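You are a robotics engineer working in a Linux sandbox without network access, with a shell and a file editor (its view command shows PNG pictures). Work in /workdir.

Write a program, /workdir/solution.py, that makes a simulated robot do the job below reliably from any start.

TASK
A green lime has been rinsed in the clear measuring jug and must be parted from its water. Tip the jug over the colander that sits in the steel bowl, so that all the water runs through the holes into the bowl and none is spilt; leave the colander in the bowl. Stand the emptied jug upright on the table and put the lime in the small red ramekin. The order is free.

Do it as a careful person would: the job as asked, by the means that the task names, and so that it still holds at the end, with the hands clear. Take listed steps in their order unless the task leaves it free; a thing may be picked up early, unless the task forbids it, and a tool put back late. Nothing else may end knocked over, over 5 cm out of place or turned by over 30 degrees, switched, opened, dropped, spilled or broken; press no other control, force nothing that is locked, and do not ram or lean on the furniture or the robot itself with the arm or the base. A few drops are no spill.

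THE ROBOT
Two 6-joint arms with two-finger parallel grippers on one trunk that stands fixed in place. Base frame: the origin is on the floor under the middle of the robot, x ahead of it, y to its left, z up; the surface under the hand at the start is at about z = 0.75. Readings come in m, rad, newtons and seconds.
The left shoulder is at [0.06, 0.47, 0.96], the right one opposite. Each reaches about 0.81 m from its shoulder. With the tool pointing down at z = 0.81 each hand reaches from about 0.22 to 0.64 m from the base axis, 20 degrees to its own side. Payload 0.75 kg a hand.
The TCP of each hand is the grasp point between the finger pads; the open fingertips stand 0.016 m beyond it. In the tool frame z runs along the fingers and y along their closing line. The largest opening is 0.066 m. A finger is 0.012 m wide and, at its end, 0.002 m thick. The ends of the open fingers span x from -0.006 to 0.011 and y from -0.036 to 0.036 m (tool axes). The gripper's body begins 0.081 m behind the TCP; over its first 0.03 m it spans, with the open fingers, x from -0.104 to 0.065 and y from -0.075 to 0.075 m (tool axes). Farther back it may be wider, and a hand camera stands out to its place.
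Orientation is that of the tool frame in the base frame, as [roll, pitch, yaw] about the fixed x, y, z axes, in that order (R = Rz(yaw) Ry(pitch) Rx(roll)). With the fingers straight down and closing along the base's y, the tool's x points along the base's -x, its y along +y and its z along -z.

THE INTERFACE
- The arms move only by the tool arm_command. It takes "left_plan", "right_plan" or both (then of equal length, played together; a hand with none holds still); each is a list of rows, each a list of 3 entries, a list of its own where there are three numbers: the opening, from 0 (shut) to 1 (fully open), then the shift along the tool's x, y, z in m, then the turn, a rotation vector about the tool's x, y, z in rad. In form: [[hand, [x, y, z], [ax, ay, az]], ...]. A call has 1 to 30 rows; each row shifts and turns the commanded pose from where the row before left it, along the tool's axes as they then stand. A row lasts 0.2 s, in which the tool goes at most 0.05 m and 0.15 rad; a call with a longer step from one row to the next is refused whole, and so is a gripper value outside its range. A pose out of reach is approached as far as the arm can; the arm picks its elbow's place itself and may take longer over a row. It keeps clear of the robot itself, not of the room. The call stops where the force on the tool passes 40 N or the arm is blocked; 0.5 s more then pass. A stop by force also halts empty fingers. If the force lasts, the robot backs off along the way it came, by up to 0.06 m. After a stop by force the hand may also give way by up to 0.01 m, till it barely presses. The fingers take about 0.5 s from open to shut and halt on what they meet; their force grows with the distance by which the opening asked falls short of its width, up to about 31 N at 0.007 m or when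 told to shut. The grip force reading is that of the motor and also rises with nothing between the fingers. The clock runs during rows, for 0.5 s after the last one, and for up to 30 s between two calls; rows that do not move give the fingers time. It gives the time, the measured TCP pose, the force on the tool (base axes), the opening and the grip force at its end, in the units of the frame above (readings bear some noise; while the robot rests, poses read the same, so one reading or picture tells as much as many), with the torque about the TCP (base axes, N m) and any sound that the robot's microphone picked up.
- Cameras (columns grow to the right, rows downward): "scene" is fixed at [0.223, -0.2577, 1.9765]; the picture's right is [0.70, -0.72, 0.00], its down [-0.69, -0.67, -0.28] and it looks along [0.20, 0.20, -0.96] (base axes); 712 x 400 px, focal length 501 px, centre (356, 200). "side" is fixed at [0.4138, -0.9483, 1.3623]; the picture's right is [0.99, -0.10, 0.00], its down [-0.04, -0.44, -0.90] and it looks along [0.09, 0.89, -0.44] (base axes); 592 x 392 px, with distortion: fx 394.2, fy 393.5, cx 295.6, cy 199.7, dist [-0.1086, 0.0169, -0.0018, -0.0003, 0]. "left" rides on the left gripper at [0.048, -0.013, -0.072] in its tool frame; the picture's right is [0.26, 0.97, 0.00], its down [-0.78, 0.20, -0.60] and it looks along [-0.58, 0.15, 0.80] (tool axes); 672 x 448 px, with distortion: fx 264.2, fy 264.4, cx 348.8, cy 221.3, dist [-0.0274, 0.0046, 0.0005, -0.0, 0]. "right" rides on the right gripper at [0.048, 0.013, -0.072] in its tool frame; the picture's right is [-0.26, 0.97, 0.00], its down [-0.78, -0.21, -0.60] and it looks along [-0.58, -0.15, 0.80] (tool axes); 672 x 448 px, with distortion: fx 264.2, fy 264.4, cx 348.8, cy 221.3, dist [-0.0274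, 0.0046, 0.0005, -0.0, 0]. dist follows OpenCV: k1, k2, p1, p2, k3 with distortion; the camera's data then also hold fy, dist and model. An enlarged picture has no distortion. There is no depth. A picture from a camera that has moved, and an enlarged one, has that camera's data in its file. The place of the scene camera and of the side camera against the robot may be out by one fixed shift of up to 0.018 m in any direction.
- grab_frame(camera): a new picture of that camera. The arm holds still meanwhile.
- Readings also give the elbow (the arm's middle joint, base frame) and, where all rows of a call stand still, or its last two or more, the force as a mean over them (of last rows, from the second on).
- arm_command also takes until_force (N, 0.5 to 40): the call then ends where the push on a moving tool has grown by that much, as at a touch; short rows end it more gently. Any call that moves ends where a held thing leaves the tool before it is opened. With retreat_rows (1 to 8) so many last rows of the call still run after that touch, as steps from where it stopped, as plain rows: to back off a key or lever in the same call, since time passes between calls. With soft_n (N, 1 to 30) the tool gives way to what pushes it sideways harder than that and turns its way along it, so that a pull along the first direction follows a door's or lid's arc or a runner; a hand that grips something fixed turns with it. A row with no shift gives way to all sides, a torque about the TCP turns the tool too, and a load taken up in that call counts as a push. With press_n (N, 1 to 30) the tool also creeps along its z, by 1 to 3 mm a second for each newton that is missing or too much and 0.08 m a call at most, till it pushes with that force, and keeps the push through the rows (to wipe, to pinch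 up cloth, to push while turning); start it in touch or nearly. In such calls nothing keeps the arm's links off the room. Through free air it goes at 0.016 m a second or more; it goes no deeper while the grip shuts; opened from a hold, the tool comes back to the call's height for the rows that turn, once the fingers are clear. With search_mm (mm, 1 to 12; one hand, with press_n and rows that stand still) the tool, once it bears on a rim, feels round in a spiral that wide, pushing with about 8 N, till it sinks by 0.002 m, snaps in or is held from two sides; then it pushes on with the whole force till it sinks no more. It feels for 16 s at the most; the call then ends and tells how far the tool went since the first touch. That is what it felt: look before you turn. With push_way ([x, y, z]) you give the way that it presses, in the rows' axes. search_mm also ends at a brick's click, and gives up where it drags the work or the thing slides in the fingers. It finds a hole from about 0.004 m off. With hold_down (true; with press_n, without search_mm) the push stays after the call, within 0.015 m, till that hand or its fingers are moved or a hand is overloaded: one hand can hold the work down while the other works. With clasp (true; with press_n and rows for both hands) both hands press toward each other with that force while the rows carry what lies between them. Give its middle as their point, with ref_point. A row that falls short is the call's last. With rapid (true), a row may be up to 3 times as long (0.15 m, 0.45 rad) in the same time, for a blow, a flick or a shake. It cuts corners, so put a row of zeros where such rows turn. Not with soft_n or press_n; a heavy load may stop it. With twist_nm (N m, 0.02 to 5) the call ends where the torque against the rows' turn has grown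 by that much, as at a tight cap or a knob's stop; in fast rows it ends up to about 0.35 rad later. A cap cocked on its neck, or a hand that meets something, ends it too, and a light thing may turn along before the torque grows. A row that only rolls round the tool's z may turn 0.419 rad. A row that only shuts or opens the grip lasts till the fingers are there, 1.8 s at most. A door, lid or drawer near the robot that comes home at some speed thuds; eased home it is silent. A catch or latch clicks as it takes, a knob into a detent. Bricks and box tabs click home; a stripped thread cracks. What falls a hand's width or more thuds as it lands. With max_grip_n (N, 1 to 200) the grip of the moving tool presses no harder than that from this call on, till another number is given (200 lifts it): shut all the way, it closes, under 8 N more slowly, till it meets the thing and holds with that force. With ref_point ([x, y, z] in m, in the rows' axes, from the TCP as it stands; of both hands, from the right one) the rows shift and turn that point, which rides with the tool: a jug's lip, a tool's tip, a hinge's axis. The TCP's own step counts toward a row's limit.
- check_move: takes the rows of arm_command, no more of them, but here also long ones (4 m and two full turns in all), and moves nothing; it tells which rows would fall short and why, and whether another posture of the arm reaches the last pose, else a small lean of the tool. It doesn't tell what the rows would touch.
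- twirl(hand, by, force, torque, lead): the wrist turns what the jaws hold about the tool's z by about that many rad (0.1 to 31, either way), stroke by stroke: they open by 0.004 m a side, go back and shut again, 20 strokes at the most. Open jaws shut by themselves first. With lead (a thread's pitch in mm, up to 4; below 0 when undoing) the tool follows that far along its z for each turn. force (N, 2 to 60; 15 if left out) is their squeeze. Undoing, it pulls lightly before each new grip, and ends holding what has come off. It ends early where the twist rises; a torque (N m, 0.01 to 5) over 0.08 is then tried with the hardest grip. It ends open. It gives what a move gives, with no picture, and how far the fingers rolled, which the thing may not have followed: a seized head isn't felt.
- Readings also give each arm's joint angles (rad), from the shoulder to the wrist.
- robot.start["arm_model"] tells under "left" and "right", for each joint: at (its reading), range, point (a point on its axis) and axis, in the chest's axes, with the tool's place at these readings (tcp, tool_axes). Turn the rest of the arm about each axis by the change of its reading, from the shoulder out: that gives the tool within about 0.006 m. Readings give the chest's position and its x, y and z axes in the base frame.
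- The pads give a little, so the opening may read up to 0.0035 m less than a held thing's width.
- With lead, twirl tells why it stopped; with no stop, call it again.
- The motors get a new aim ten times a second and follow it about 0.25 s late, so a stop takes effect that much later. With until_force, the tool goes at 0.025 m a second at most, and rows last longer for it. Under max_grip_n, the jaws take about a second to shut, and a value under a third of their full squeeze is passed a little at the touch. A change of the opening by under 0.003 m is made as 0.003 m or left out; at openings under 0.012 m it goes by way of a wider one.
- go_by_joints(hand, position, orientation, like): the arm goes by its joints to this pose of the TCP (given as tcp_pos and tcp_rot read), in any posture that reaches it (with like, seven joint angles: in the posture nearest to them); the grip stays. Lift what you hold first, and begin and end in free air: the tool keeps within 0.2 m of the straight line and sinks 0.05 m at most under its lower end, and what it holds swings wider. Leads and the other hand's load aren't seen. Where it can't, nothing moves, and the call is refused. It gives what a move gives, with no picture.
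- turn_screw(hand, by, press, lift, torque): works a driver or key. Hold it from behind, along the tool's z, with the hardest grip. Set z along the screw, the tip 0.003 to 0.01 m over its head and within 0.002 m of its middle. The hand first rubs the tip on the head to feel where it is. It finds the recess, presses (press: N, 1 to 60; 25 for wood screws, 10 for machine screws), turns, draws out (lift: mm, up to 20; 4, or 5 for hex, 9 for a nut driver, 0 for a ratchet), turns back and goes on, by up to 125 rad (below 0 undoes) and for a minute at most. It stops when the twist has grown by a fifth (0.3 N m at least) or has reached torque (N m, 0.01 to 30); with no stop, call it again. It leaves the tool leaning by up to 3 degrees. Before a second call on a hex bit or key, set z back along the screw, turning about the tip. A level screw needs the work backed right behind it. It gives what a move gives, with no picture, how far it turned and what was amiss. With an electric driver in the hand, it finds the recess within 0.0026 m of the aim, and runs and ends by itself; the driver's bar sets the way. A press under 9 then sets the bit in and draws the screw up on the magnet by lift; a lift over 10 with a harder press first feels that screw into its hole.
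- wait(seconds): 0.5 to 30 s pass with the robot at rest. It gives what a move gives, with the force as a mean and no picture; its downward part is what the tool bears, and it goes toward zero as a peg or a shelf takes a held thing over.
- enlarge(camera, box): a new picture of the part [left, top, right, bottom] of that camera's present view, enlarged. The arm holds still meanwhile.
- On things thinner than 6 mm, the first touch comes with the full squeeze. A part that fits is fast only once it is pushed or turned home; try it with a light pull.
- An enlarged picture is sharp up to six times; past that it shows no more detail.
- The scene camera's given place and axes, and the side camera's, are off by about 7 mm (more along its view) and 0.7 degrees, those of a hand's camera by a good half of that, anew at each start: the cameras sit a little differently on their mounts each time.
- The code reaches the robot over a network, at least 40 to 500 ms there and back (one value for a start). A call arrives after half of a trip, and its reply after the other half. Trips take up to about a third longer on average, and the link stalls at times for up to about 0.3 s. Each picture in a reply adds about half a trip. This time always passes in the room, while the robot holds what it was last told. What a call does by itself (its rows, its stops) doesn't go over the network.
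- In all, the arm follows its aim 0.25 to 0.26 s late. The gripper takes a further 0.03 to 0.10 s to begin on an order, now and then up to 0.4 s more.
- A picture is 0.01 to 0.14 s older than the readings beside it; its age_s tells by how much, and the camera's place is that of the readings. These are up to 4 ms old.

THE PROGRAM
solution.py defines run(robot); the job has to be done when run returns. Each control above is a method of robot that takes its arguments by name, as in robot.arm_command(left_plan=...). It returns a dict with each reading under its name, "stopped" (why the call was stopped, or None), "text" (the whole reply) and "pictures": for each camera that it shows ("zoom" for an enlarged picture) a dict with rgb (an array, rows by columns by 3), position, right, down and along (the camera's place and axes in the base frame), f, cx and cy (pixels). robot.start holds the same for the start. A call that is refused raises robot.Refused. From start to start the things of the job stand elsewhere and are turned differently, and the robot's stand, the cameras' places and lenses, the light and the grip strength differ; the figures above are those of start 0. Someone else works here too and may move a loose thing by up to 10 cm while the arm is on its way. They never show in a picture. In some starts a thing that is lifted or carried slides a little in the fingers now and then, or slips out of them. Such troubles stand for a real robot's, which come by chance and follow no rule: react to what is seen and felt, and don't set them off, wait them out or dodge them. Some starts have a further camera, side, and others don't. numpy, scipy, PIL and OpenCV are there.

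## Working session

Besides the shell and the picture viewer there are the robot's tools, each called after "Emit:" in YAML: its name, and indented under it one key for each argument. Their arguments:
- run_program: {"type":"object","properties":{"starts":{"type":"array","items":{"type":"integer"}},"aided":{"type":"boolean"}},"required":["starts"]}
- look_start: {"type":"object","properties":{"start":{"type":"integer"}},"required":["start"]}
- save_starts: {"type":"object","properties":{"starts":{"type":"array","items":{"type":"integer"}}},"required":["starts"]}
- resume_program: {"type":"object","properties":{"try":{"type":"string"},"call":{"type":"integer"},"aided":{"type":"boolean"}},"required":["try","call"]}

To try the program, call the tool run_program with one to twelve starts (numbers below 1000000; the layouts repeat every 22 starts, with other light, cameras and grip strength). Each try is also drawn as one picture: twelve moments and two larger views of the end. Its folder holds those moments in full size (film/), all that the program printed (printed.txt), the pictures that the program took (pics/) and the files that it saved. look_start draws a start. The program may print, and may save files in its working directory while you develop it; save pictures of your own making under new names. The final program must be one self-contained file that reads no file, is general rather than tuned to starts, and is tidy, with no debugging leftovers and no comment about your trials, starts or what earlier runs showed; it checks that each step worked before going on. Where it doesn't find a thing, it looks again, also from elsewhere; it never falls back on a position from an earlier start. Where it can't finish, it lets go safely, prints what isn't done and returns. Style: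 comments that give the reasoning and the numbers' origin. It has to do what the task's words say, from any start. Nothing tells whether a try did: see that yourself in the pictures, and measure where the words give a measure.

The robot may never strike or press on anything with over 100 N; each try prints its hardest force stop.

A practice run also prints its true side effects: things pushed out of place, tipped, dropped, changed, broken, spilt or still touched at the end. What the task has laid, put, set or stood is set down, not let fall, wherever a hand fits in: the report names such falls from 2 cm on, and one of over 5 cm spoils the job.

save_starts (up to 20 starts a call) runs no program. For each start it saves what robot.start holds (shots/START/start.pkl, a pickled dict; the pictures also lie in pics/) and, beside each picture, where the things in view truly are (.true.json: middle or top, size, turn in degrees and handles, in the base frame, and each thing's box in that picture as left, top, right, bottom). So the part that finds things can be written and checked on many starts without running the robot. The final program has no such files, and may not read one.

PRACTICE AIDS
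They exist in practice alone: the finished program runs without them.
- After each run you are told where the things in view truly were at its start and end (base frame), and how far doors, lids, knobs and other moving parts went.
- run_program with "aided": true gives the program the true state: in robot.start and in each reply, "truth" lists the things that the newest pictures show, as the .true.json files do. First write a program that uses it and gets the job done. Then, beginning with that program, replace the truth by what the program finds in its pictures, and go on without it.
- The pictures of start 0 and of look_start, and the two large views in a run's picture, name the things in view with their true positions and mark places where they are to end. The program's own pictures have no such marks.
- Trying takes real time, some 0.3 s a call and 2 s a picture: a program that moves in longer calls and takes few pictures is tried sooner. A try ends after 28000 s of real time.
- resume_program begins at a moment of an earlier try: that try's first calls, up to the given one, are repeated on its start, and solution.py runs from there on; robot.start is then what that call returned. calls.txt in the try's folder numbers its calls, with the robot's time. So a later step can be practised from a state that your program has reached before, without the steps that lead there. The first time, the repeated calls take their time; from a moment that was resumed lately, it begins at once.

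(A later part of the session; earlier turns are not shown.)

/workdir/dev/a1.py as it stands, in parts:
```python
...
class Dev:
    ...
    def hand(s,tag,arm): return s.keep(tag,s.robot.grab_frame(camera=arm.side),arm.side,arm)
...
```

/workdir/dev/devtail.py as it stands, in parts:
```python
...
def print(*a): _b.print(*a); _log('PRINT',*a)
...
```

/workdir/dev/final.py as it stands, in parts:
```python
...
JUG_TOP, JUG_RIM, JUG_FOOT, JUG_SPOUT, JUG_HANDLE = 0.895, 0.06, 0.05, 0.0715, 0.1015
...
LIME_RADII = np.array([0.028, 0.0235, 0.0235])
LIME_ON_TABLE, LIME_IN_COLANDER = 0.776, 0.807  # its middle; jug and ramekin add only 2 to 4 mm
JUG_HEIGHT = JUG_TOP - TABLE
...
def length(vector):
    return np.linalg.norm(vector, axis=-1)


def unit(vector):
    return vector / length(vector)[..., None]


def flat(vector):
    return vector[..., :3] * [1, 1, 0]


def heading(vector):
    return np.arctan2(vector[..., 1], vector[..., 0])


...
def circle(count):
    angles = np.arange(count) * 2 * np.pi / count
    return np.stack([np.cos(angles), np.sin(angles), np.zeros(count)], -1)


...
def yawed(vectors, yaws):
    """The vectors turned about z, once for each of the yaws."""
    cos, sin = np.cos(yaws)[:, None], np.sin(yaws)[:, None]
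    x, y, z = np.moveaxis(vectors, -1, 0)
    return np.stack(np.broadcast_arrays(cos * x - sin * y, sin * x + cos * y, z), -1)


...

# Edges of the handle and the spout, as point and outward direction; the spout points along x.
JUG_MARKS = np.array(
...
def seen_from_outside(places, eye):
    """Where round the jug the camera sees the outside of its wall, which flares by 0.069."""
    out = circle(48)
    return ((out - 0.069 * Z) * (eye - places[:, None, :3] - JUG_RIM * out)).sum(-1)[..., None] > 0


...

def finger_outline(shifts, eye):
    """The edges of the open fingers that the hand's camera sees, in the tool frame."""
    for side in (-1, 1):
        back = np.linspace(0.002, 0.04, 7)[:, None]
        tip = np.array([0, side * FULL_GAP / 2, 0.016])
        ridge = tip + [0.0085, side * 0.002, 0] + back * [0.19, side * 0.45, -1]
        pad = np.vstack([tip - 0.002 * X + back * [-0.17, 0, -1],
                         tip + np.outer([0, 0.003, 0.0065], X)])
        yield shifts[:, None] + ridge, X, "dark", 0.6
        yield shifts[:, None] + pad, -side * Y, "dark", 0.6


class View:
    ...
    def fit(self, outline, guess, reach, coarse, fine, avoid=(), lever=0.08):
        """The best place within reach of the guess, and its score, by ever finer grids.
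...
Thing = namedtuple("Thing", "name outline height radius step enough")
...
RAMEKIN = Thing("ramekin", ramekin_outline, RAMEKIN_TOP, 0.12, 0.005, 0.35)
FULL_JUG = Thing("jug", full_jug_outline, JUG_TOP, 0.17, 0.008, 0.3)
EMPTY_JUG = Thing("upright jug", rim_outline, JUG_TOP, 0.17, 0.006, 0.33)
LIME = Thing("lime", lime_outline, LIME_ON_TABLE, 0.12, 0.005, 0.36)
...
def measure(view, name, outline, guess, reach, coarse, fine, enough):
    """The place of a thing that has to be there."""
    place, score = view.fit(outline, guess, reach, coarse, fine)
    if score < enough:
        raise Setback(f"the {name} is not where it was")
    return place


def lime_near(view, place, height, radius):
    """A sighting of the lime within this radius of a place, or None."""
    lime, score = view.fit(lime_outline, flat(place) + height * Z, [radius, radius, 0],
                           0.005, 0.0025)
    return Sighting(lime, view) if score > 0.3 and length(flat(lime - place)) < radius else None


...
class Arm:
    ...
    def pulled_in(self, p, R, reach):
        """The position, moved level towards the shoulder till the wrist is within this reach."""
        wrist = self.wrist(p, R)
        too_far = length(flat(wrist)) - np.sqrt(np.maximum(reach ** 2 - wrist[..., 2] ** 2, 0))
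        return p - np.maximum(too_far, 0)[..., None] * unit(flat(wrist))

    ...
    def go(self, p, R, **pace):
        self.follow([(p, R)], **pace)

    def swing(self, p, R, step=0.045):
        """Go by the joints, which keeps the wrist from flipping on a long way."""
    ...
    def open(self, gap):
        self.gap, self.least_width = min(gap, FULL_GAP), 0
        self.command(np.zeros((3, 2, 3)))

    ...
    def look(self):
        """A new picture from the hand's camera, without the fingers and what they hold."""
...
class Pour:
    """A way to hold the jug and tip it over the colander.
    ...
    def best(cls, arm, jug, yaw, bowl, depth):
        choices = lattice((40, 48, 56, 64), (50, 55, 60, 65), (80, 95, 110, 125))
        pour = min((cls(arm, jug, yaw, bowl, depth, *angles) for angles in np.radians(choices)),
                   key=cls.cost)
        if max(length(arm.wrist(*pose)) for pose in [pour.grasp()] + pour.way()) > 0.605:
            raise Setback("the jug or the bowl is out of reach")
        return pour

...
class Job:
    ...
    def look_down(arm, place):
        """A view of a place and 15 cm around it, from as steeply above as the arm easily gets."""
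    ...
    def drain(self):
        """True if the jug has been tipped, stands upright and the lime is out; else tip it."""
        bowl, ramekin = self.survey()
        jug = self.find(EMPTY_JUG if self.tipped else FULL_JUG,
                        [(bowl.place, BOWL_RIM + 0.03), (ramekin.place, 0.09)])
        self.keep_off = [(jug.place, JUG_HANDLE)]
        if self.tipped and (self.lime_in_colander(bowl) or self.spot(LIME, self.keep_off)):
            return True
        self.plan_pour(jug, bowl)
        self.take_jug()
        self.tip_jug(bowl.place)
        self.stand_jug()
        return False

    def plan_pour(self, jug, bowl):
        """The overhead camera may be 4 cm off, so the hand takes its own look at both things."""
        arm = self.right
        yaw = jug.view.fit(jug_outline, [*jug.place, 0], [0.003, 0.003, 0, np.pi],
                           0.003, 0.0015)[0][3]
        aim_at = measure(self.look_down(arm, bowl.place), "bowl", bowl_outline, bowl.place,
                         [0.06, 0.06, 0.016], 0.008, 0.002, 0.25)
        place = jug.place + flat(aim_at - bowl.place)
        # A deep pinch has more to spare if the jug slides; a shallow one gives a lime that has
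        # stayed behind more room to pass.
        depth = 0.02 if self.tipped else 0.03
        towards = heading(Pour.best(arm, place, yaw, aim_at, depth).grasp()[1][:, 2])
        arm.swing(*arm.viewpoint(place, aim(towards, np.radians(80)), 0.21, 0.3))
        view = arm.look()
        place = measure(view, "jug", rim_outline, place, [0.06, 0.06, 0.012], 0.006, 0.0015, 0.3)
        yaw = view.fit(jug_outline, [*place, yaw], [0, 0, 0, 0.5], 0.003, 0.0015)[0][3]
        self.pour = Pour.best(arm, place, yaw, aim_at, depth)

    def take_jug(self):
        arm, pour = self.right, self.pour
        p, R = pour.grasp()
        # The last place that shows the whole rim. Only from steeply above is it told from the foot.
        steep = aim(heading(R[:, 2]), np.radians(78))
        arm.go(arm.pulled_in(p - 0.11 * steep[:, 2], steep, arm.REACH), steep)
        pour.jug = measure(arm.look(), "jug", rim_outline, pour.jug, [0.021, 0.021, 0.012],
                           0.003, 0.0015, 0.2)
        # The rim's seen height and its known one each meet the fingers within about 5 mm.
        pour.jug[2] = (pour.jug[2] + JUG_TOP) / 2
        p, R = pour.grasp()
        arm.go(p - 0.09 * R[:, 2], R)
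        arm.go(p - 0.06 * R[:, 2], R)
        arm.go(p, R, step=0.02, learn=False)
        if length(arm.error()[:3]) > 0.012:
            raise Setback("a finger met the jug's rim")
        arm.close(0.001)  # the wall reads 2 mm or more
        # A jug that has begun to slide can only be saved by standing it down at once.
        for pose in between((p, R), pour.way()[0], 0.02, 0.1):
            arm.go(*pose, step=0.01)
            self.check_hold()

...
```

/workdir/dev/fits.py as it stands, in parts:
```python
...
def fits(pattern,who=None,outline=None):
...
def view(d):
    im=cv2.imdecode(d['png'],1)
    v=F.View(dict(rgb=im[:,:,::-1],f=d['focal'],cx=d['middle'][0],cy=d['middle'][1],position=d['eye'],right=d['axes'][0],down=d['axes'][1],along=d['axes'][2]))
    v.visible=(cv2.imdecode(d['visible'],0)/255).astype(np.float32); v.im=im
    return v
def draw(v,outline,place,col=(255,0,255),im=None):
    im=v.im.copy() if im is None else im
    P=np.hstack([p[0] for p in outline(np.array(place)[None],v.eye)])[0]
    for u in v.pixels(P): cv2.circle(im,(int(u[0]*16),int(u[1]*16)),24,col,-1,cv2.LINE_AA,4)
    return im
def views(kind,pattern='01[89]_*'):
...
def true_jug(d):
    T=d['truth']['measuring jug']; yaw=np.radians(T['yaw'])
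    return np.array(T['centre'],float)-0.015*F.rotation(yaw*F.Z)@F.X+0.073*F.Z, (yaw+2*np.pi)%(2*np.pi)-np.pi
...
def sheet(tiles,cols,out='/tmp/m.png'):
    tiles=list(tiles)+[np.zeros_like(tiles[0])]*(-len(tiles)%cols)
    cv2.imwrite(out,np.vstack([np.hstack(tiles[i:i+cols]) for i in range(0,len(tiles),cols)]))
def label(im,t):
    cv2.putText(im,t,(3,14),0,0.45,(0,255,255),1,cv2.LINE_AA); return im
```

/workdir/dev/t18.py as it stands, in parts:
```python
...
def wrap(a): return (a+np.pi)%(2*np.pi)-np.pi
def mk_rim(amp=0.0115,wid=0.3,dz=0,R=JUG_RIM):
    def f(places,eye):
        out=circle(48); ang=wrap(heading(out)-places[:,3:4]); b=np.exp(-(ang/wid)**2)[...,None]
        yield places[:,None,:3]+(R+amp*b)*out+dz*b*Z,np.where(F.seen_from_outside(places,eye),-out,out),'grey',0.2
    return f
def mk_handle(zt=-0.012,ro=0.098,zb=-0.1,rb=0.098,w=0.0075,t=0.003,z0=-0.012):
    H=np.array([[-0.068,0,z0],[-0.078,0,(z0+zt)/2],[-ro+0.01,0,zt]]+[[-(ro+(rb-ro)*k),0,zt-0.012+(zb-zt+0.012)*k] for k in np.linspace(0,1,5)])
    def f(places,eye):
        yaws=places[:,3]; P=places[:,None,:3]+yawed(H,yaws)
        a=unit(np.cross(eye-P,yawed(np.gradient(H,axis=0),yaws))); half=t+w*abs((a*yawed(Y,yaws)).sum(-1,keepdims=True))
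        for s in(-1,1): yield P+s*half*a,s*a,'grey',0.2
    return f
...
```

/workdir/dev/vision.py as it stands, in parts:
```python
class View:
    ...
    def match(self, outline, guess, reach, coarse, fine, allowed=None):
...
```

View /tmp/m.png

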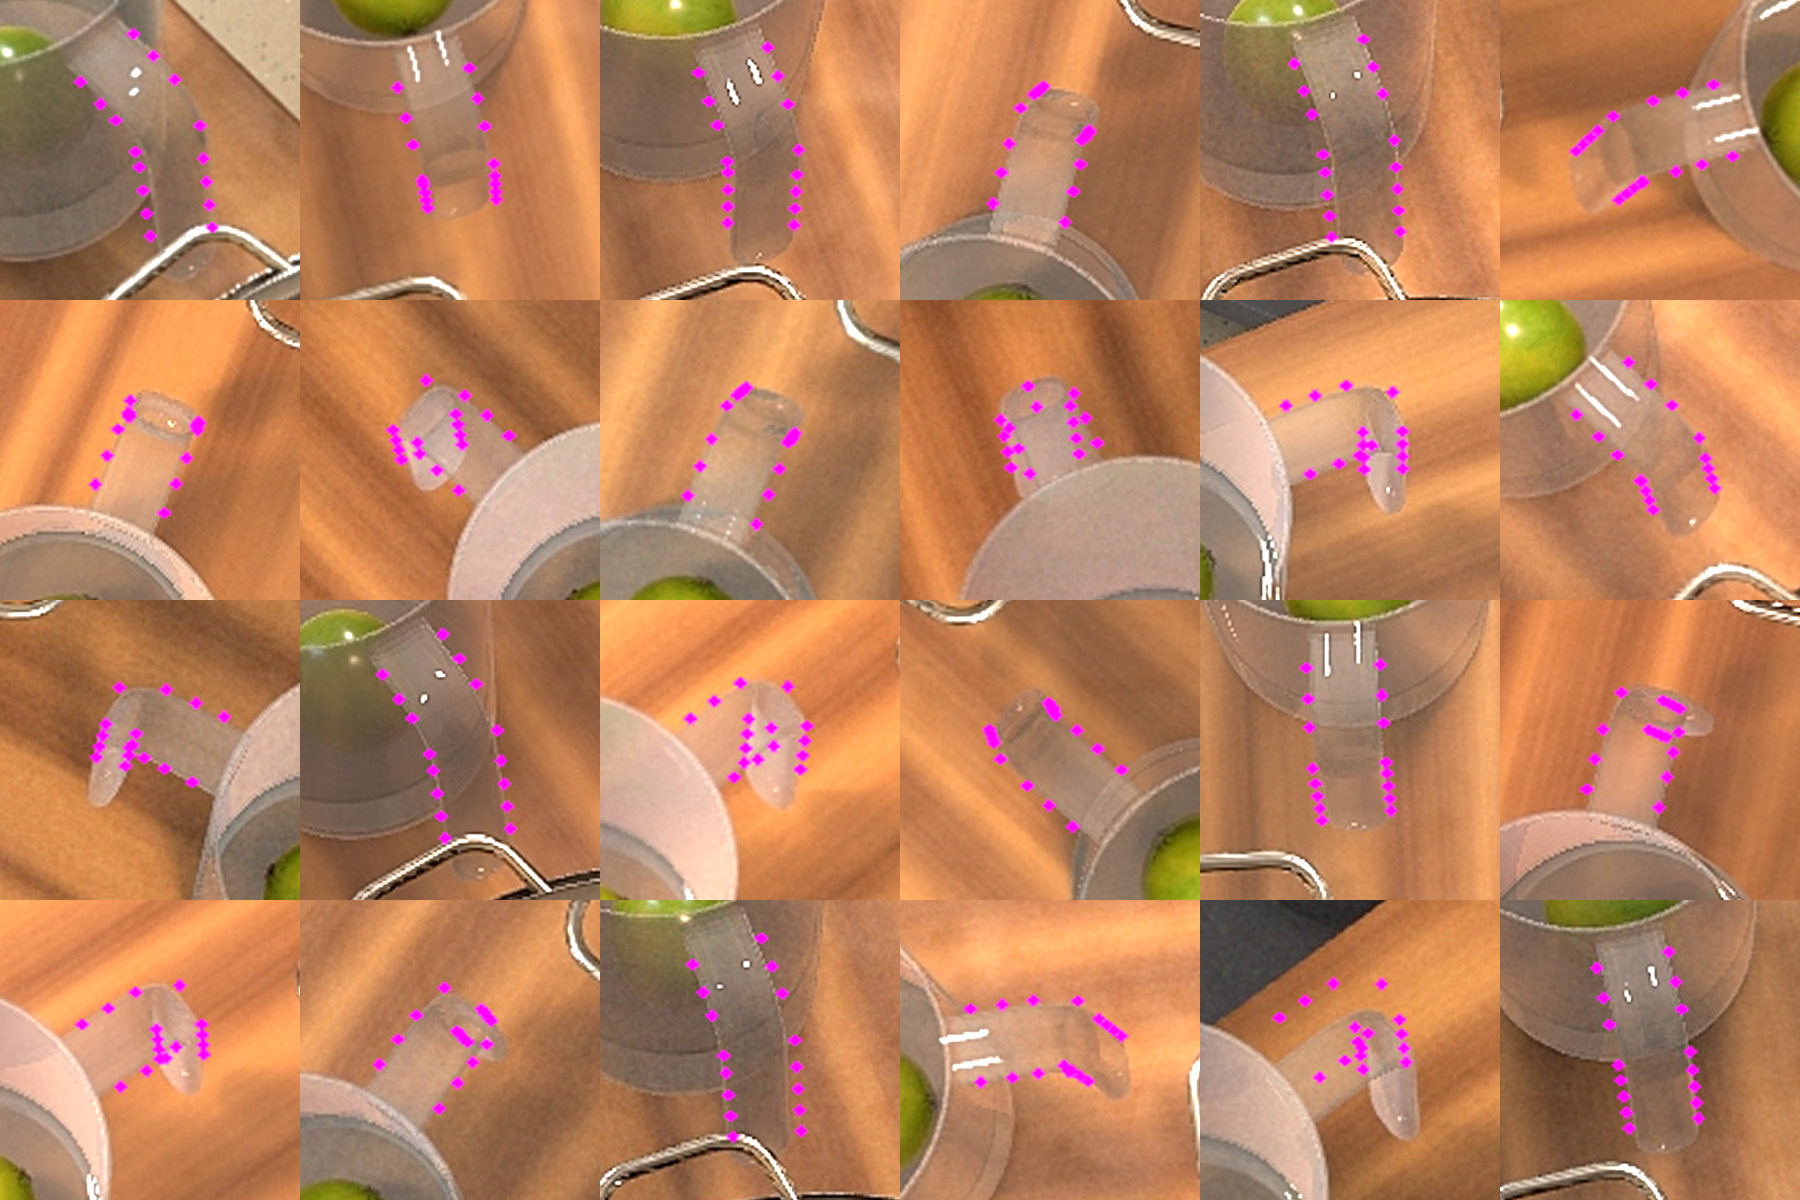

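```bash
cd /workdir/dev && cat > t20.py <<'EOF'
from t18 import *
from final import flat,LIME_ON_TABLE,JUG_TOP,LIME_RADII
def sides(places,eye,n=8):
    to=(eye-places[:,:3]); cos=(JUG_RIM+0.069*to[:,2])/length(flat(to))
    drops=np.linspace(0.1,0.9,n)[:,None]*JUG_HEIGHT
    for s in(-1,1):
        out=yawed(X,heading(to)+s*np.arccos(np.minimum(cos,1)))
        yield places[:,None,:3]+(JUG_RIM-0.069*drops)*out-drops*Z,out*(cos<1)[:,None,None],'grey',0.2
def foot(places,eye):
    yield places[:,None,:3]+JUG_FOOT*circle(24)-JUG_HEIGHT*Z,circle(24)*F.seen_from_outside(places,eye)[:,::2],'grey',0.2
def farrim(places,eye):
    out=circle(48); yield places[:,None,:3]+JUG_RIM*out,np.where(F.seen_from_outside(places,eye),0,out),'grey',0.2
def water(places,eye):
    level=places[:,None,:3]+(LIME_ON_TABLE-JUG_TOP)*Z
    yield level+JUG_FOOT*circle(16),circle(16),'grey',0.2
def lime(k=0.2,n=16):
    def f(places,eye):
        level=places[:,None,:3]+(LIME_ON_TABLE-JUG_TOP)*Z
        yield level+LIME_RADII.mean()*circle(n),circle(n),'green',k
    return f
def join(*fs,k=None):
    def f(places,eye):
        for g in fs:
            for a,b,c,d in g(places,eye): yield a,b,c,(k if k and c=='grey' else d)
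    return f
def compress(v,eps):
    g=v.features['grey']; gb=cv2.GaussianBlur(g,(0,0),1); g0=np.percentile(gb,97)
    v.features['grey']=-np.log(np.maximum(g0-g,0)+eps)*(0.9+eps)
    return v
if __name__=='__main__':
    D=[]
    for o in views('over'):
        c,yaw=true_jug(o); v=view(o); T=o['truth']
        b=v.fit(F.bowl_outline,np.r_[c[:2]+[0.04,0.28],F.BOWL_TOP],[0.06,0.06,0],0.006,0.003)[0]; off=F.flat(b-c)-[0.04,0.28,0]
        D.append((o,c+off,[(b,0.16),(np.array(T['ramekin']['centre'])+off,0.09)]))
    V={'now':(F.full_jug_outline,None),'+sides':(join(F.full_jug_outline,sides),None),
       '+sides k.1':(join(F.full_jug_outline,sides,k=0.1),None),
       '+sides k.1 lime.1':(join(F.jug_outline,water,lime(0.1,24),sides,k=0.1),None),
       'far':(join(farrim,foot,water,lime(),sides),None),
       '+sides c.3':(join(F.full_jug_outline,sides),0.3),
       'empty now':(F.rim_outline,None),'empty+':(join(F.jug_outline,sides),None)}
    for nm,(O,eps) in V.items():
        r=[]
        for o,c,av in D:
            v=view(o); v=compress(v,eps) if eps else v
            g,s=v.fit(O,c,[0.024,0.024,0],0.008,0.004)
            g2,s2=v.fit(O,[0.5,0,F.JUG_TOP],[0.35,0.55,0],0.008,0.004,av+[(c,0.09)])
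            r.append((s,s2,length(g-c)))
        r=np.array(r); print(f'{nm:18} true',np.sort(r[:,0])[:6].round(2),'false',np.sort(r[:,1])[-4:].round(2),'ratio',np.sort(r[:,0]/r[:,1])[:5].round(2),'err',r[:,2].max().round(3))
EOF
time python t20.py
```

```text
now                true [0.2  0.2  0.21 0.31 0.31 0.33] false [0.16 0.16 0.2  0.23] ratio [1.33 1.48 1.94 2.14 2.2 ] err 0.016
+sides             true [0.23 0.27 0.27 0.36 0.38 0.38] false [0.19 0.19 0.22 0.23] ratio [1.9  1.91 1.95 1.95 2.05] err 0.016
+sides k.1         true [0.31 0.34 0.35 0.45 0.46 0.48] false [0.23 0.23 0.27 0.29] ratio [1.62 1.8  2.03 2.09 2.17] err 0.016
+sides k.1 lime.1  true [0.33 0.35 0.37 0.47 0.51 0.51] false [0.21 0.22 0.25 0.27] ratio [1.83 1.98 2.32 2.34 2.41] err 0.016
far                true [0.24 0.29 0.31 0.38 0.39 0.41] false [0.19 0.2  0.2  0.2 ] ratio [1.27 1.73 1.93 2.17 2.37] err 0.016
+sides c.3         true [0.32 0.36 0.37 0.44 0.45 0.46] false [0.21 0.23 0.27 0.28] ratio [1.49 1.99 2.14 2.19 2.2 ] err 0.016
empty now          true [0.06 0.07 0.14 0.24 0.26 0.26] false [0.34 0.34 0.36 0.4 ] ratio [0.22 0.27 0.5  0.77 0.87] err 0.043
empty+             true [0.19 0.23 0.23 0.29 0.32 0.34] false [0.22 0.22 0.23 0.29] ratio [1.22 1.33 1.39 1.44 1.61] err 0.016
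real	1m7.519s
user	0m58.935s
sys	0m10.253s
```

```bash
cd /workdir/dev && cat > t21.py <<'EOF'
from t20 import *
def dataset():
    D=[]; seen=set()
    L=[('full',o) for o in views('over')]
    for d in fits('01[0127]_*','spot<find'):
        key=(d['run'],d['no'])
        if d['reach'][0]>0.3 and d['focal']<700 and d['focal']>400 and d['outline'] in('rim_outline',) and (d['run'],'e') not in seen and d['truth']['measuring jug']['tilt']<3:
            seen.add((d['run'],'e')); L.append(('empty',d))
    for k,o in L:
        c,yaw=true_jug(o); v=view(o); T=o['truth']; B=np.r_[T['steel mixing bowl']['centre'][:2],F.BOWL_TOP]
        b=v.fit(F.bowl_outline,B,[0.06,0.06,0],0.006,0.003)[0]; off=b-B
        D.append((k,o,c+off,[(b,0.16),(np.array(T['ramekin']['centre'])+off,0.09)]))
    return D
def run(V):
    D=dataset(); print(len(D))
    for nm,O in V.items():
      for kind in('full','empty'):
        r=[]
        for k,o,c,av in D:
            if k!=kind: continue
            v=view(o)
            g,s=v.fit(O,c,[0.024,0.024,0],0.008,0.004)
            g2,s2=v.fit(O,[0.5,0,F.JUG_TOP],[0.35,0.55,0],0.008,0.004,av+[(c,0.09)])
            r.append((s,s2,length(g-c)))
        r=np.array(r); print(f'{nm:14}{kind:6} true',np.sort(r[:,0])[:6].round(2),'false',np.sort(r[:,1])[-4:].round(2),'ratio',np.sort(r[:,0]/r[:,1])[:5].round(2),'err',r[:,2].max().round(3),flush=True)
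if __name__=='__main__':
    A={'all k.1':join(F.jug_outline,water,lime(0.1,24),sides,k=0.1),
       'all k.06':join(F.jug_outline,water,lime(0.1,24),sides,k=0.06)}
    B={'nolime k.1':join(F.jug_outline,water,sides,k=0.1),
       'nowater k.1':join(F.jug_outline,lime(0.1,24),sides,k=0.1)}
    run(eval(sys.argv[1]))
EOF
(python t21.py A > /tmp/A.txt & python t21.py B > /tmp/B.txt; wait); cat /tmp/A.txt /tmp/B.txt
```

```text
32
all k.1       full   true [0.33 0.35 0.37 0.47 0.51 0.51] false [0.21 0.22 0.25 0.27] ratio [1.83 1.98 2.32 2.34 2.41] err 0.016
all k.1       empty  true [0.22 0.3  0.31 0.34 0.4  0.4 ] false [0.16 0.17 0.18 0.22] ratio [1.32 1.53 2.01 2.11 2.23] err 0.013
all k.06      full   true [0.36 0.38 0.41 0.49 0.52 0.56] false [0.25 0.25 0.28 0.29] ratio [1.58 1.81 2.08 2.22 2.24] err 0.016
all k.06      empty  true [0.26 0.31 0.36 0.37 0.41 0.42] false [0.2  0.22 0.23 0.26] ratio [1.35 1.42 1.72 1.89 1.9 ] err 0.014
32
nolime k.1    full   true [0.32 0.37 0.37 0.4  0.44 0.45] false [0.26 0.26 0.31 0.33] ratio [1.44 1.67 1.73 1.74 1.87] err 0.016
nolime k.1    empty  true [0.27 0.37 0.39 0.42 0.49 0.5 ] false [0.2  0.2  0.22 0.27] ratio [1.35 1.53 2.04 2.11 2.24] err 0.013
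nowater k.1   full   true [0.29 0.3  0.32 0.43 0.49 0.49] false [0.22 0.22 0.22 0.29] ratio [1.43 1.61 1.75 2.01 2.15] err 0.016
nowater k.1   empty  true [0.24 0.34 0.34 0.4  0.44 0.46] false [0.17 0.19 0.2  0.23] ratio [1.21 1.47 2.34 2.42 2.44] err 0.014
```

```bash
cd /workdir/dev && cat > t22.py <<'EOF'
from t20 import *
rimy=mk_rim(0.012,0.32); hand=mk_handle(-0.015,0.097,-0.09,0.096,0.008,0.0036,-0.012)
def rim(places,eye): yield from (rimy if places.shape[1]>3 else F.rim_outline)(places,eye)
def hnd(places,eye):
    if places.shape[1]>3: yield from hand(places,eye)
def test(kind,k,body):
    JO=join(rim,foot,sides,hnd,k=k); RO=join(rim,hnd,k=k)
    R=[]
    for d in views(kind):
        w=view(d); c,yaw=true_jug(d); z=0 if kind=='zoom' else 0.012
        p,s=w.fit(JO,c,[0.06,0.06,z],0.006,0.003)
        O=JO if body else RO
        q,s1=w.fit(O,[*p,0],[0.006,0.006,z/2,np.pi],0.003,0.0015)
        s2=max(w.fit(O,[*p,q[3]+np.pi],[0.006,0.006,z/2,np.pi-0.45],0.003,0.0015)[1],0)
        R.append([*(1000*(q[:3]-c)),np.degrees(wrap(q[3]-yaw)),s,s1,s2,1000*length(q[:3]-p)])
    R=np.array(R); np.set_printoptions(precision=2,suppress=True,linewidth=200)
    print(kind,k,body,'s',np.sort(R[:,4])[:3],'s1',np.sort(R[:,5])[:3],'margin',np.sort(R[:,5]-R[:,6])[:4],'yaw',np.sort(abs(R[:,3]))[-4:].round(),'z %.0f±%.1f'%(R[:,2].mean(),R[:,2].std()),'xy max',length(R[:,:2]).max().round(),'move',R[:,7].max().round(),flush=True)
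    return R
if __name__=='__main__':
    for kind in sys.argv[1].split(','):
        for k in(0.1,0.2):
            for body in(0,1): test(kind,k,body)
EOF
(python t22.py zoom,down > /tmp/A.txt & python t22.py near,close > /tmp/B.txt; wait); cat /tmp/A.txt /tmp/B.txt
```

```text
zoom 0.1 0 s [0.32 0.34 0.34] s1 [0.28 0.34 0.4 ] margin [0.02 0.11 0.13 0.14] yaw [  2.   2.   9. 161.] z 0±0.0 xy max 64.0 move 6.0
zoom 0.1 1 s [0.32 0.34 0.34] s1 [0.25 0.36 0.39] margin [0.02 0.07 0.07 0.08] yaw [  1.   2.   2. 161.] z 0±0.0 xy max 64.0 move 9.0
zoom 0.2 0 s [0.24 0.26 0.27] s1 [0.21 0.28 0.29] margin [0.07 0.07 0.08 0.1 ] yaw [1. 1. 1. 8.] z 0±0.0 xy max 36.0 move 6.0
zoom 0.2 1 s [0.24 0.26 0.27] s1 [0.25 0.27 0.3 ] margin [0.04 0.05 0.07 0.07] yaw [1. 1. 2. 2.] z 0±0.0 xy max 36.0 move 6.0
down 0.1 0 s [0.43 0.44 0.44] s1 [0.53 0.53 0.54] margin [0.08 0.11 0.13 0.13] yaw [6. 6. 6. 9.] z -2±4.1 xy max 27.0 move 8.0
down 0.1 1 s [0.43 0.44 0.44] s1 [0.43 0.45 0.45] margin [0.06 0.07 0.08 0.08] yaw [6. 6. 6. 6.] z -0±2.6 xy max 26.0 move 9.0
down 0.2 0 s [0.38 0.39 0.39] s1 [0.43 0.47 0.47] margin [0.08 0.1  0.11 0.12] yaw [6. 6. 6. 9.] z -3±4.2 xy max 27.0 move 9.0
down 0.2 1 s [0.38 0.39 0.39] s1 [0.35 0.38 0.38] margin [0.06 0.06 0.07 0.08] yaw [6. 6. 6. 6.] z -0±2.9 xy max 26.0 move 7.0
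near 0.1 0 s [0.47 0.49 0.51] s1 [0.52 0.56 0.58] margin [0.06 0.08 0.08 0.09] yaw [5. 5. 5. 5.] z -5±3.8 xy max 23.0 move 13.0
near 0.1 1 s [0.47 0.49 0.51] s1 [0.38 0.44 0.46] margin [-0.01 -0.01  0.03  0.04] yaw [ 5.  5.  7. 74.] z -1±3.1 xy max 23.0 move 11.0
near 0.2 0 s [0.4  0.45 0.46] s1 [0.47 0.47 0.48] margin [0.05 0.06 0.06 0.07] yaw [5. 5. 5. 5.] z -4±3.8 xy max 23.0 move 13.0
near 0.2 1 s [0.4  0.45 0.46] s1 [0.35 0.37 0.41] margin [0.01 0.04 0.04 0.04] yaw [4. 5. 5. 5.] z -0±3.1 xy max 21.0 move 7.0
close 0.1 0 s [0.37 0.38 0.38] s1 [0.43 0.48 0.51] margin [0.05 0.1  0.1  0.11] yaw [6. 6. 6. 7.] z -2±3.4 xy max 17.0 move 9.0
close 0.1 1 s [0.37 0.38 0.38] s1 [0.37 0.4  0.42] margin [0.04 0.04 0.06 0.07] yaw [5. 5. 6. 6.] z -1±3.0 xy max 17.0 move 9.0
close 0.2 0 s [0.32 0.32 0.35] s1 [0.38 0.39 0.44] margin [0.07 0.07 0.11 0.11] yaw [6. 6. 6. 7.] z -2±3.5 xy max 17.0 move 10.0
close 0.2 1 s [0.32 0.32 0.35] s1 [0.31 0.35 0.35] margin [0.04 0.06 0.07 0.07] yaw [5. 5. 6. 7.] z -1±2.9 xy max 18.0 move 10.0
```

```bash
cd /workdir && cp dev/final.py dev/final_017.py && python - <<'EOF'
s=open('dev/final.py').read()
def rep(a,b):
    global s
    assert s.count(a)==1,(s.count(a),a)
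    s=s.replace(a,b)
i=s.index("# Edges of the handle and the spout"); j=s.index("def finger_outline")
s=s[:i]+'''# The middle line of the jug's handle, a band 23 mm wide and 7 mm thick; the spout points along x.
HANDLE_LINE = np.array([[-0.068, 0, -0.012], [-0.078, 0, -0.013], [-0.087, 0, -0.015]]
                       + [[-0.097, 0, z] for z in np.linspace(-0.027, -0.09, 5)])
FLARE = (JUG_RIM - JUG_FOOT) / JUG_HEIGHT
WALL_STEP = 0.15  # each layer of the jug's clear wall greys the table by about this much


def seen_from_outside(places, eye):
    """Where round the jug the camera sees the outside of its wall."""
    out = circle(48)
    return ((out - FLARE * Z) * (eye - places[:, None, :3] - JUG_RIM * out)).sum(-1)[..., None] > 0


def rim_outline(places, eye):
    """The jug's rim; with spout and handle if the places include the spout's yaw."""
    middle, out, radius = places[:, None, :3], circle(48), JUG_RIM
    if places.shape[1] > 3:
        yaws = places[:, 3]
        from_spout = length(out - yawed(X, yaws))[..., None]
        radius = JUG_RIM + (JUG_SPOUT - JUG_RIM) * np.exp(-(from_spout / 0.32) ** 2)
        line = middle + yawed(HANDLE_LINE, yaws)
        across = unit(np.cross(eye - line, np.gradient(line, axis=1)))
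        half = 0.0035 + 0.008 * abs((across * yawed(Y, yaws)).sum(-1))[..., None]
        for side in (-1, 1):
            yield line + side * half * across, side * across, "grey", WALL_STEP
    # Where the wall is seen from outside, its extra layer lies outside the rim's ellipse.
    yield (middle + radius * out, np.where(seen_from_outside(places, eye), -out, out),
           "grey", WALL_STEP)


def jug_outline(places, eye):
    """The rim, the near part of the foot, and the two lines where the sight grazes the wall."""
    yield from rim_outline(places, eye)
    middle, sight = places[:, None], eye - places
    yield (middle + JUG_FOOT * circle(24) - JUG_HEIGHT * Z,
           circle(24) * seen_from_outside(places, eye)[:, ::2], "grey", WALL_STEP)
    grazing = (JUG_RIM + FLARE * sight[:, 2]) / length(flat(sight))  # over 1: it looks straight in
    drops = JUG_HEIGHT * np.linspace(0.1, 0.9, 8)[:, None]
    for side in (-1, 1):
        out = yawed(X, heading(sight) + side * np.arccos(np.minimum(grazing, 1)))
        yield (middle + (JUG_RIM - FLARE * drops) * out - drops * Z,
               out * (grazing < 1)[:, None, None], "grey", WALL_STEP)


def full_jug_outline(places, eye):
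    """The jug is faint from afar, so its water and the lime in it count as well."""
    yield from jug_outline(places, eye)
    level = places[:, None] + (LIME_ON_TABLE - JUG_TOP) * Z
    yield level + JUG_FOOT * circle(16), circle(16), "grey", WALL_STEP
    yield level + LIME_RADII.mean() * circle(24), circle(24), "green", 0.1  # dull behind the wall


'''+s[j:]
rep('Thing("upright jug", rim_outline, JUG_TOP, 0.17, 0.006, 0.33)','Thing("upright jug", jug_outline, JUG_TOP, 0.17, 0.008, 0.21)')
rep('Thing("jug", full_jug_outline, JUG_TOP, 0.17, 0.008, 0.3)','Thing("jug", full_jug_outline, JUG_TOP, 0.17, 0.008, 0.23)')
rep('''def lime_near(view''','''def measure_jug(view, guess, yaw, turn):
    """The jug's place, within 6 cm of the guess, and its yaw, within this turn of the given one.

    The whole outline finds it. The rim alone places it, since the hand's camera reads a few
    degrees off, which moves the foot against the rim.
    """
    place = measure(view, "jug", jug_outline, guess, [0.06, 0.06, 0.012], 0.006, 0.003, 0.22)
    found = view.fit(rim_outline, [*place, yaw], [0.006, 0.006, 0.006, turn], 0.003, 0.0015)[0]
    return found[:3], found[3]


def lime_near(view''')
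i=s.index("    def plan_pour(self"); j=s.index("    def take_jug")
s=s[:i]+'''    def plan_pour(self, jug, bowl):
        """The overhead camera may be 4 cm off, so the hand takes its own look at both things."""
        arm = self.right
        aim_at = measure(self.look_down(arm, bowl), "bowl", bowl_outline, bowl, [0.06, 0.06, 0.016],
                         0.008, 0.002, 0.25)
        jug = jug + flat(aim_at - bowl)
        jug, yaw = measure_jug(self.look_down(arm, jug), jug, 0, np.pi)
        # A deep pinch has more to spare if the jug slides; a shallow one gives a lime that has
        # stayed behind more room to pass.
        self.pour = Pour.best(arm, jug, yaw, aim_at, 0.02 if self.tipped else 0.03)

'''+s[j:]
rep("self.plan_pour(jug, bowl)","self.plan_pour(jug.place, bowl.place)")
rep('''        arm.go(arm.pulled_in(p - 0.11 * steep[:, 2], steep, arm.REACH), steep)
        pour.jug = measure(arm.look(), "jug", rim_outline, pour.jug, [0.021, 0.021, 0.012],
                           0.003, 0.0015, 0.2)
''','''        arm.swing(arm.pulled_in(p - 0.11 * steep[:, 2], steep, arm.REACH), steep)
        pour.jug, pour.yaw = measure_jug(arm.look(), pour.jug, pour.yaw, 0.15)
''')
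open('dev/final.py','w').write(s)
EOF
cd dev && cat > t23.py <<'EOF'
from t21 import *
np.set_printoptions(precision=2,suppress=True,linewidth=200)
part=sys.argv[1]
if part=='A':
    D=dataset()
    for kind,O in(('full',F.full_jug_outline),('empty',F.jug_outline)):
        r=[]
        for k,o,c,av in D:
            if k!=kind: continue
            v=view(o); g,s=v.fit(O,[0.5,0,F.JUG_TOP],[0.35,0.55,0],0.008,0.004,av)
            g2,s2=v.fit(O,[0.5,0,F.JUG_TOP],[0.35,0.55,0],0.008,0.004,av+[(c,0.09)]); r.append((s,s2,length(g-c)))
        r=np.array(r); print(kind,'true',np.sort(r[:,0])[:6],'false',np.sort(r[:,1])[-4:],'ratio',np.sort(r[:,0]/r[:,1])[:5],'err',r[:,2].max().round(3),flush=True)
    for O in(F.full_jug_outline,F.jug_outline):
        r=[]
        for (k,o,c,av),z in zip(D,views('zoom')):
            v=view(z); g,s=v.fit(O,c,[0.024,0.024,0],0.006,0.003); g2,s2=v.fit(O,c,[0.17,0.17,0],0.006,0.003,av+[(c,0.09)]); r.append((s,s2,length(g-c)))
        r=np.array(r); print('zoom',O.__name__,'true',np.sort(r[:,0])[:6],'false',np.sort(r[:,1])[-4:],'err',r[:,2].max().round(3),flush=True)
    r=[]
    for d in fits('01[0127]_*','spot<find','rim_outline'):
        if d['reach'][0]<0.1 and d['focal']>700:
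            c,yaw=true_jug(d)
            if length(d['place']-c)<0.08: r.append(view(d).fit(F.jug_outline,d['guess'],[0.024,0.024,0],0.006,0.003)[1])
    print('zoom empty',len(r),np.sort(r)[:10])
else:
    for kind in('down','near','close'):
        R=[]
        for d in views(kind):
            c,yaw=true_jug(d); v=view(d); g=c+np.r_[np.random.uniform(-0.025,0.025,2),0]; p,y=F.measure_jug(v,g,0,np.pi); R.append([*(1000*(p-c)),np.degrees(wrap(y-yaw)),v.fit(F.jug_outline,g,[0.06,0.06,0.012],0.006,0.003)[1],v.fit(F.jug_outline,c,[0.2,0.2,0],0.006,0.003,[(c,0.08)])[1]])
        R=np.array(R); print(kind,'score',np.sort(R[:,4])[:3],'false',np.sort(R[:,5])[-3:],'yaw',np.sort(abs(R[:,3]))[-4:].round(),'z %.0f±%.1f'%(R[:,2].mean(),R[:,2].std()),'xy max',length(R[:,:2]).max().round(),flush=True)
    r=[]
    for d in views('search'):
        c,yaw=true_jug(d); v=view(d); T=d['truth']; av=[(np.array(T['steel mixing bowl']['centre']),0.16)]; O=F.full_jug_outline
        g,s=v.fit(O,[0.5,0,F.JUG_TOP],[0.35,0.55,0],0.008,0.004,av); g,s=v.fit(O,g,[0.024]*3,0.006,0.003)
        g2,s2=v.fit(O,[0.5,0,F.JUG_TOP],[0.35,0.55,0],0.008,0.004,av+[(c,0.09)]); r.append((s,s2,length(g-c)))
    print(np.array(r).T)
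EOF
(python t23.py A > /tmp/A.txt 2>&1 & python t23.py B > /tmp/B.txt 2>&1; wait); cat /tmp/A.txt /tmp/B.txt
```

```text
full true [0.29 0.29 0.31 0.42 0.46 0.47] false [0.19 0.19 0.23 0.24] ratio [1.94 2.   2.25 2.29 2.36] err 0.014
empty true [0.27 0.37 0.41 0.49 0.53 0.54] false [0.18 0.19 0.23 0.26] ratio [1.2  1.59 2.48 2.76 2.84] err 0.013
zoom full_jug_outline true [0.31 0.34 0.35 0.41 0.43 0.45] false [0.14 0.14 0.14 0.18] err 0.015
zoom jug_outline true [0.27 0.3  0.3  0.31 0.31 0.32] false [0.2  0.21 0.21 0.26] err 0.015
zoom empty 20 [0.32 0.39 0.46 0.46 0.46 0.47 0.48 0.49 0.49 0.49]
down score [0.41 0.41 0.41] false [0.21 0.21 0.22] yaw [6. 6. 7. 8.] z -3±3.9 xy max 27.0
near score [0.43 0.47 0.47] false [0.18 0.18 0.18] yaw [5. 5. 5. 5.] z -4±3.7 xy max 23.0
close score [0.33 0.34 0.36] false [0.21 0.22 0.23] yaw [5. 6. 6. 6.] z -2±3.6 xy max 19.0
[[0.51 0.29 0.26 0.37 0.45 0.28 0.13 0.25 0.39 0.26 0.37 0.37 0.27 0.57 0.21 0.43 0.12 0.4  0.24 0.48 0.27 0.44 0.54 0.56]
 [0.13 0.11 0.13 0.14 0.15 0.13 0.14 0.13 0.14 0.13 0.13 0.14 0.14 0.18 0.13 0.14 0.12 0.14 0.13 0.12 0.13 0.14 0.14 0.13]
 [0.02 0.03 0.02 0.03 0.04 0.01 0.19 0.01 0.02 0.03 0.03 0.03 0.04 0.02 0.04 0.01 0.04 0.03 0.04 0.04 0.01 0.02 0.02 0.02]]
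```

```bash
cd /workdir && sed -i 's/Thing("upright jug", jug_outline, JUG_TOP, 0.17, 0.008, 0.21)/Thing("upright jug", jug_outline, JUG_TOP, 0.17, 0.008, 0.24)/; s/0.006, 0.003, 0.22)$/0.006, 0.003, 0.26)/' dev/final.py && cat > dev/stats.py <<'EOF'
import sys,glob,re,collections,numpy as np
np.set_printoptions(precision=2,suppress=True,linewidth=200)
G=collections.defaultdict(list)
for pat in sys.argv[1:]:
  for f in sorted(glob.glob(f'/workdir/runs/{pat}/log.txt')):
    if 'Not done' in open(f).read(): continue
    cnt=collections.Counter()
    for l in open(f):
        m=re.match(r'\s+FIT v(\d+) (\S+) (\S+) \[(.*?)\] score (\S+) (err \[(.*?)\])?',l)
        if m:
            key=(m[2],m[3],m[1]); cnt[key]+=1
            e=np.array(m[7].split(),float) if m[7] else np.zeros(3)
            G[m[2],m[3],cnt[key]].append((float(m[5]),np.linalg.norm(e[:2]),e[2],f.split('/')[-2]+':v'+m[1]))
for k,v in sorted(G.items()):
    v.sort(); e=np.array([x[1:3] for x in v]); worst=v[int(e[:,0].argmax())]
    print(f'{k[0][:34]:34} {k[1][:-8]:8} {k[2]} n={len(v):3} low',np.array([x[0] for x in v[:5]]),'med %.2f'%v[len(v)//2][0],v[0][3],'| xy max %.0f'%worst[1],worst[3],'z %.0f..%.0f'%(e[:,1].min(),e[:,1].max()))
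EOF
python dev/stats.py '012_*' '017_*'
```

```text
calibrate<__init__                 finger   1 n= 44 low [0.52 0.56 0.56 0.6  0.61] med 0.68 017_start6:v0 | xy max 0 017_start6:v0 z 0..0
calibrate<look                     finger   1 n=143 low [0.46 0.47 0.49 0.51 0.52] med 0.66 012_start13:v29 | xy max 0 012_start13:v29 z 0..0
lime_near<lime_in_colander         lime     1 n= 44 low [0.55 0.56 0.56 0.57 0.57] med 0.63 017_start6:v31 | xy max 36 017_start20:v25 z -2..2
lime_near<serve                    lime     1 n= 44 low [0.12 0.12 0.12 0.12 0.13] med 0.60 017_start0:v33 | xy max 428 017_start18:v33 z -29..1
look_closely<take_lime             lime     1 n= 44 low [0.26 0.28 0.3  0.31 0.32] med 0.42 012_start11:v27 | xy max 13 012_start5:v27 z -7..8
place_lime<serve                   lime     1 n= 22 low [0.36 0.36 0.38 0.41 0.41] med 0.45 012_start13:v49 | xy max 0 012_start13:v49 z 0..0
place_lime<serve                   ramekin  1 n= 66 low [0.4  0.41 0.41 0.44 0.44] med 0.53 017_start20:v39 | xy max 21 012_start3:v32 z -4..5
place_lime<serve                   ramekin  2 n= 22 low [0.42 0.44 0.5  0.54 0.55] med 0.67 017_start20:v39 | xy max 17 012_start3:v32 z -10..14
plan_pour<drain                    bowl     1 n= 25 low [0.33 0.33 0.34 0.35 0.35] med 0.42 012_start13:v18 | xy max 31 012_start13:v8 z -6..18
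plan_pour<drain                    jug      1 n= 50 low [0.27 0.28 0.28 0.31 0.31] med 0.37 017_start20:v7 | xy max 35 017_start20:v7 z -10..5
plan_pour<drain                    rim      1 n= 25 low [0.4  0.43 0.46 0.46 0.47] med 0.52 012_start13:v19 | xy max 22 012_start13:v19 z -10..5
spot<find                          bowl     1 n=184 low [0.46 0.46 0.46 0.46 0.54] med 0.76 017_start10:v2 | xy max 33 017_start20:v3 z 0..0
spot<find                          full_jug 1 n= 50 low [0.3  0.32 0.32 0.33 0.34] med 0.42 017_start10:v6 | xy max 38 017_start20:v6 z 0..0
spot<find                          ramekin  1 n=184 low [0.42 0.49 0.49 0.51 0.51] med 0.74 017_start1:v42 | xy max 39 017_start20:v26 z 0..0
spot<find                          rim      1 n= 52 low [0.17 0.2  0.23 0.23 0.23] med 0.45 012_start3:v21 | xy max 459 012_start3:v23 z 0..0
spot<find                          rim      2 n=  5 low [0.22 0.25 0.27 0.42 0.44] med 0.27 012_start3:v20 | xy max 447 017_start10:v28 z -3..18
spot<find                          rim      3 n=  3 low [0.21 0.21 0.27] med 0.21 017_start10:v28 | xy max 462 012_start3:v20 z 0..0
take_jug<drain                     rim      1 n= 25 low [0.26 0.27 0.31 0.31 0.32] med 0.39 012_start11:v10 | xy max 24 012_start0:v10 z -24..8
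take_lime<serve                    lime     1 n= 44 low [0.41 0.42 0.42 0.43 0.44] med 0.51 017_start6:v31 | xy max 33 017_start20:v33 z -2..2
tip_jug<drain                      bowl     1 n= 22 low [0.35 0.36 0.41 0.42 0.43] med 0.50 017_start20:v22 | xy max 29 017_start20:v22 z 0..0
```

```bash
cd /workdir/dev && cat > t24.py <<'EOF'
from fits import *
from final import length
L=views('bowl')+fits('01[27]_*','plan_pour','bowl_outline')
R=[];tiles=[]
for d in L:
    v=view(d); c=np.r_[d['truth']['steel mixing bowl']['centre'][:2],F.BOWL_TOP]
    p,s=v.fit(F.bowl_outline,d.get('guess',c),[0.06,0.06,0.016],0.008,0.002)
    R.append((s,d,p,c,v))
R.sort(key=lambda r:r[0])
for s,d,p,c,v in R[:7]+[r for r in R if r[1]['run']=='012_start13'][:1]:
    tiles.append(label(draw(v,F.bowl_outline,p),f"{d['run']} {s:.2f} {np.round(1000*(p-c))}")[:400,40:640])
print(np.round([1000*(r[2]-r[3]) for r in R]).T)
sheet(tiles,3)
EOF
python t24.py
```

```text
[[ -8. -10.  -8.  -6.   1.  -5.   1.   1.   2.  -2. -12.   0.   5. -10.
   -4.   0.  -2.  11.  11.   6.  -8. -15.  11.  -2.   9.  11.  11.  -4.
   11.  12.   0.  -5.  14.  11.  -4. -12.   2.   2.   7.  12.  -3.  -3.
    4.  14.   4.   6.  14.   7.  -2.  -4.  14.   1.   1.  16.   1.   8.
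    7.   0.]
 [  9.   9.   9.   8.  12.  -3.  12.  12.  -6.  -2.  22.  -3.  -7.   8.
   -4.  -9.  12.   8.   6.  -6.  12.  22.   6.   6.   8.   6.   6.   7.
    6.   4.   4.   8.   6.   6.  -4.  11.   4.  -1.  -5.   4.  -3.   5.
   -6.  -8.  -4.   0. -12.  -2. -10.   6. -18. -11. -11. -20.  -1.   0.
   -0.   0.]
 [  4.   6.   4.   0.   4.   0.   4.   4.   0.  -6.  18.  -6.  -6.   6.
    0.   0.   8.   6.   8. -16.  -2.  18.   8.   4.   8.   6.   8.   8.
    6.   2.   4.   0.   4.   6.   4.  10.   4.   4.   2.   2.   4.   8.
    0.   6.   2.  12.   2.   4.  -4.   8.   2.  -6.  -6.   4.   4.   4.
    2.   4.]]
```

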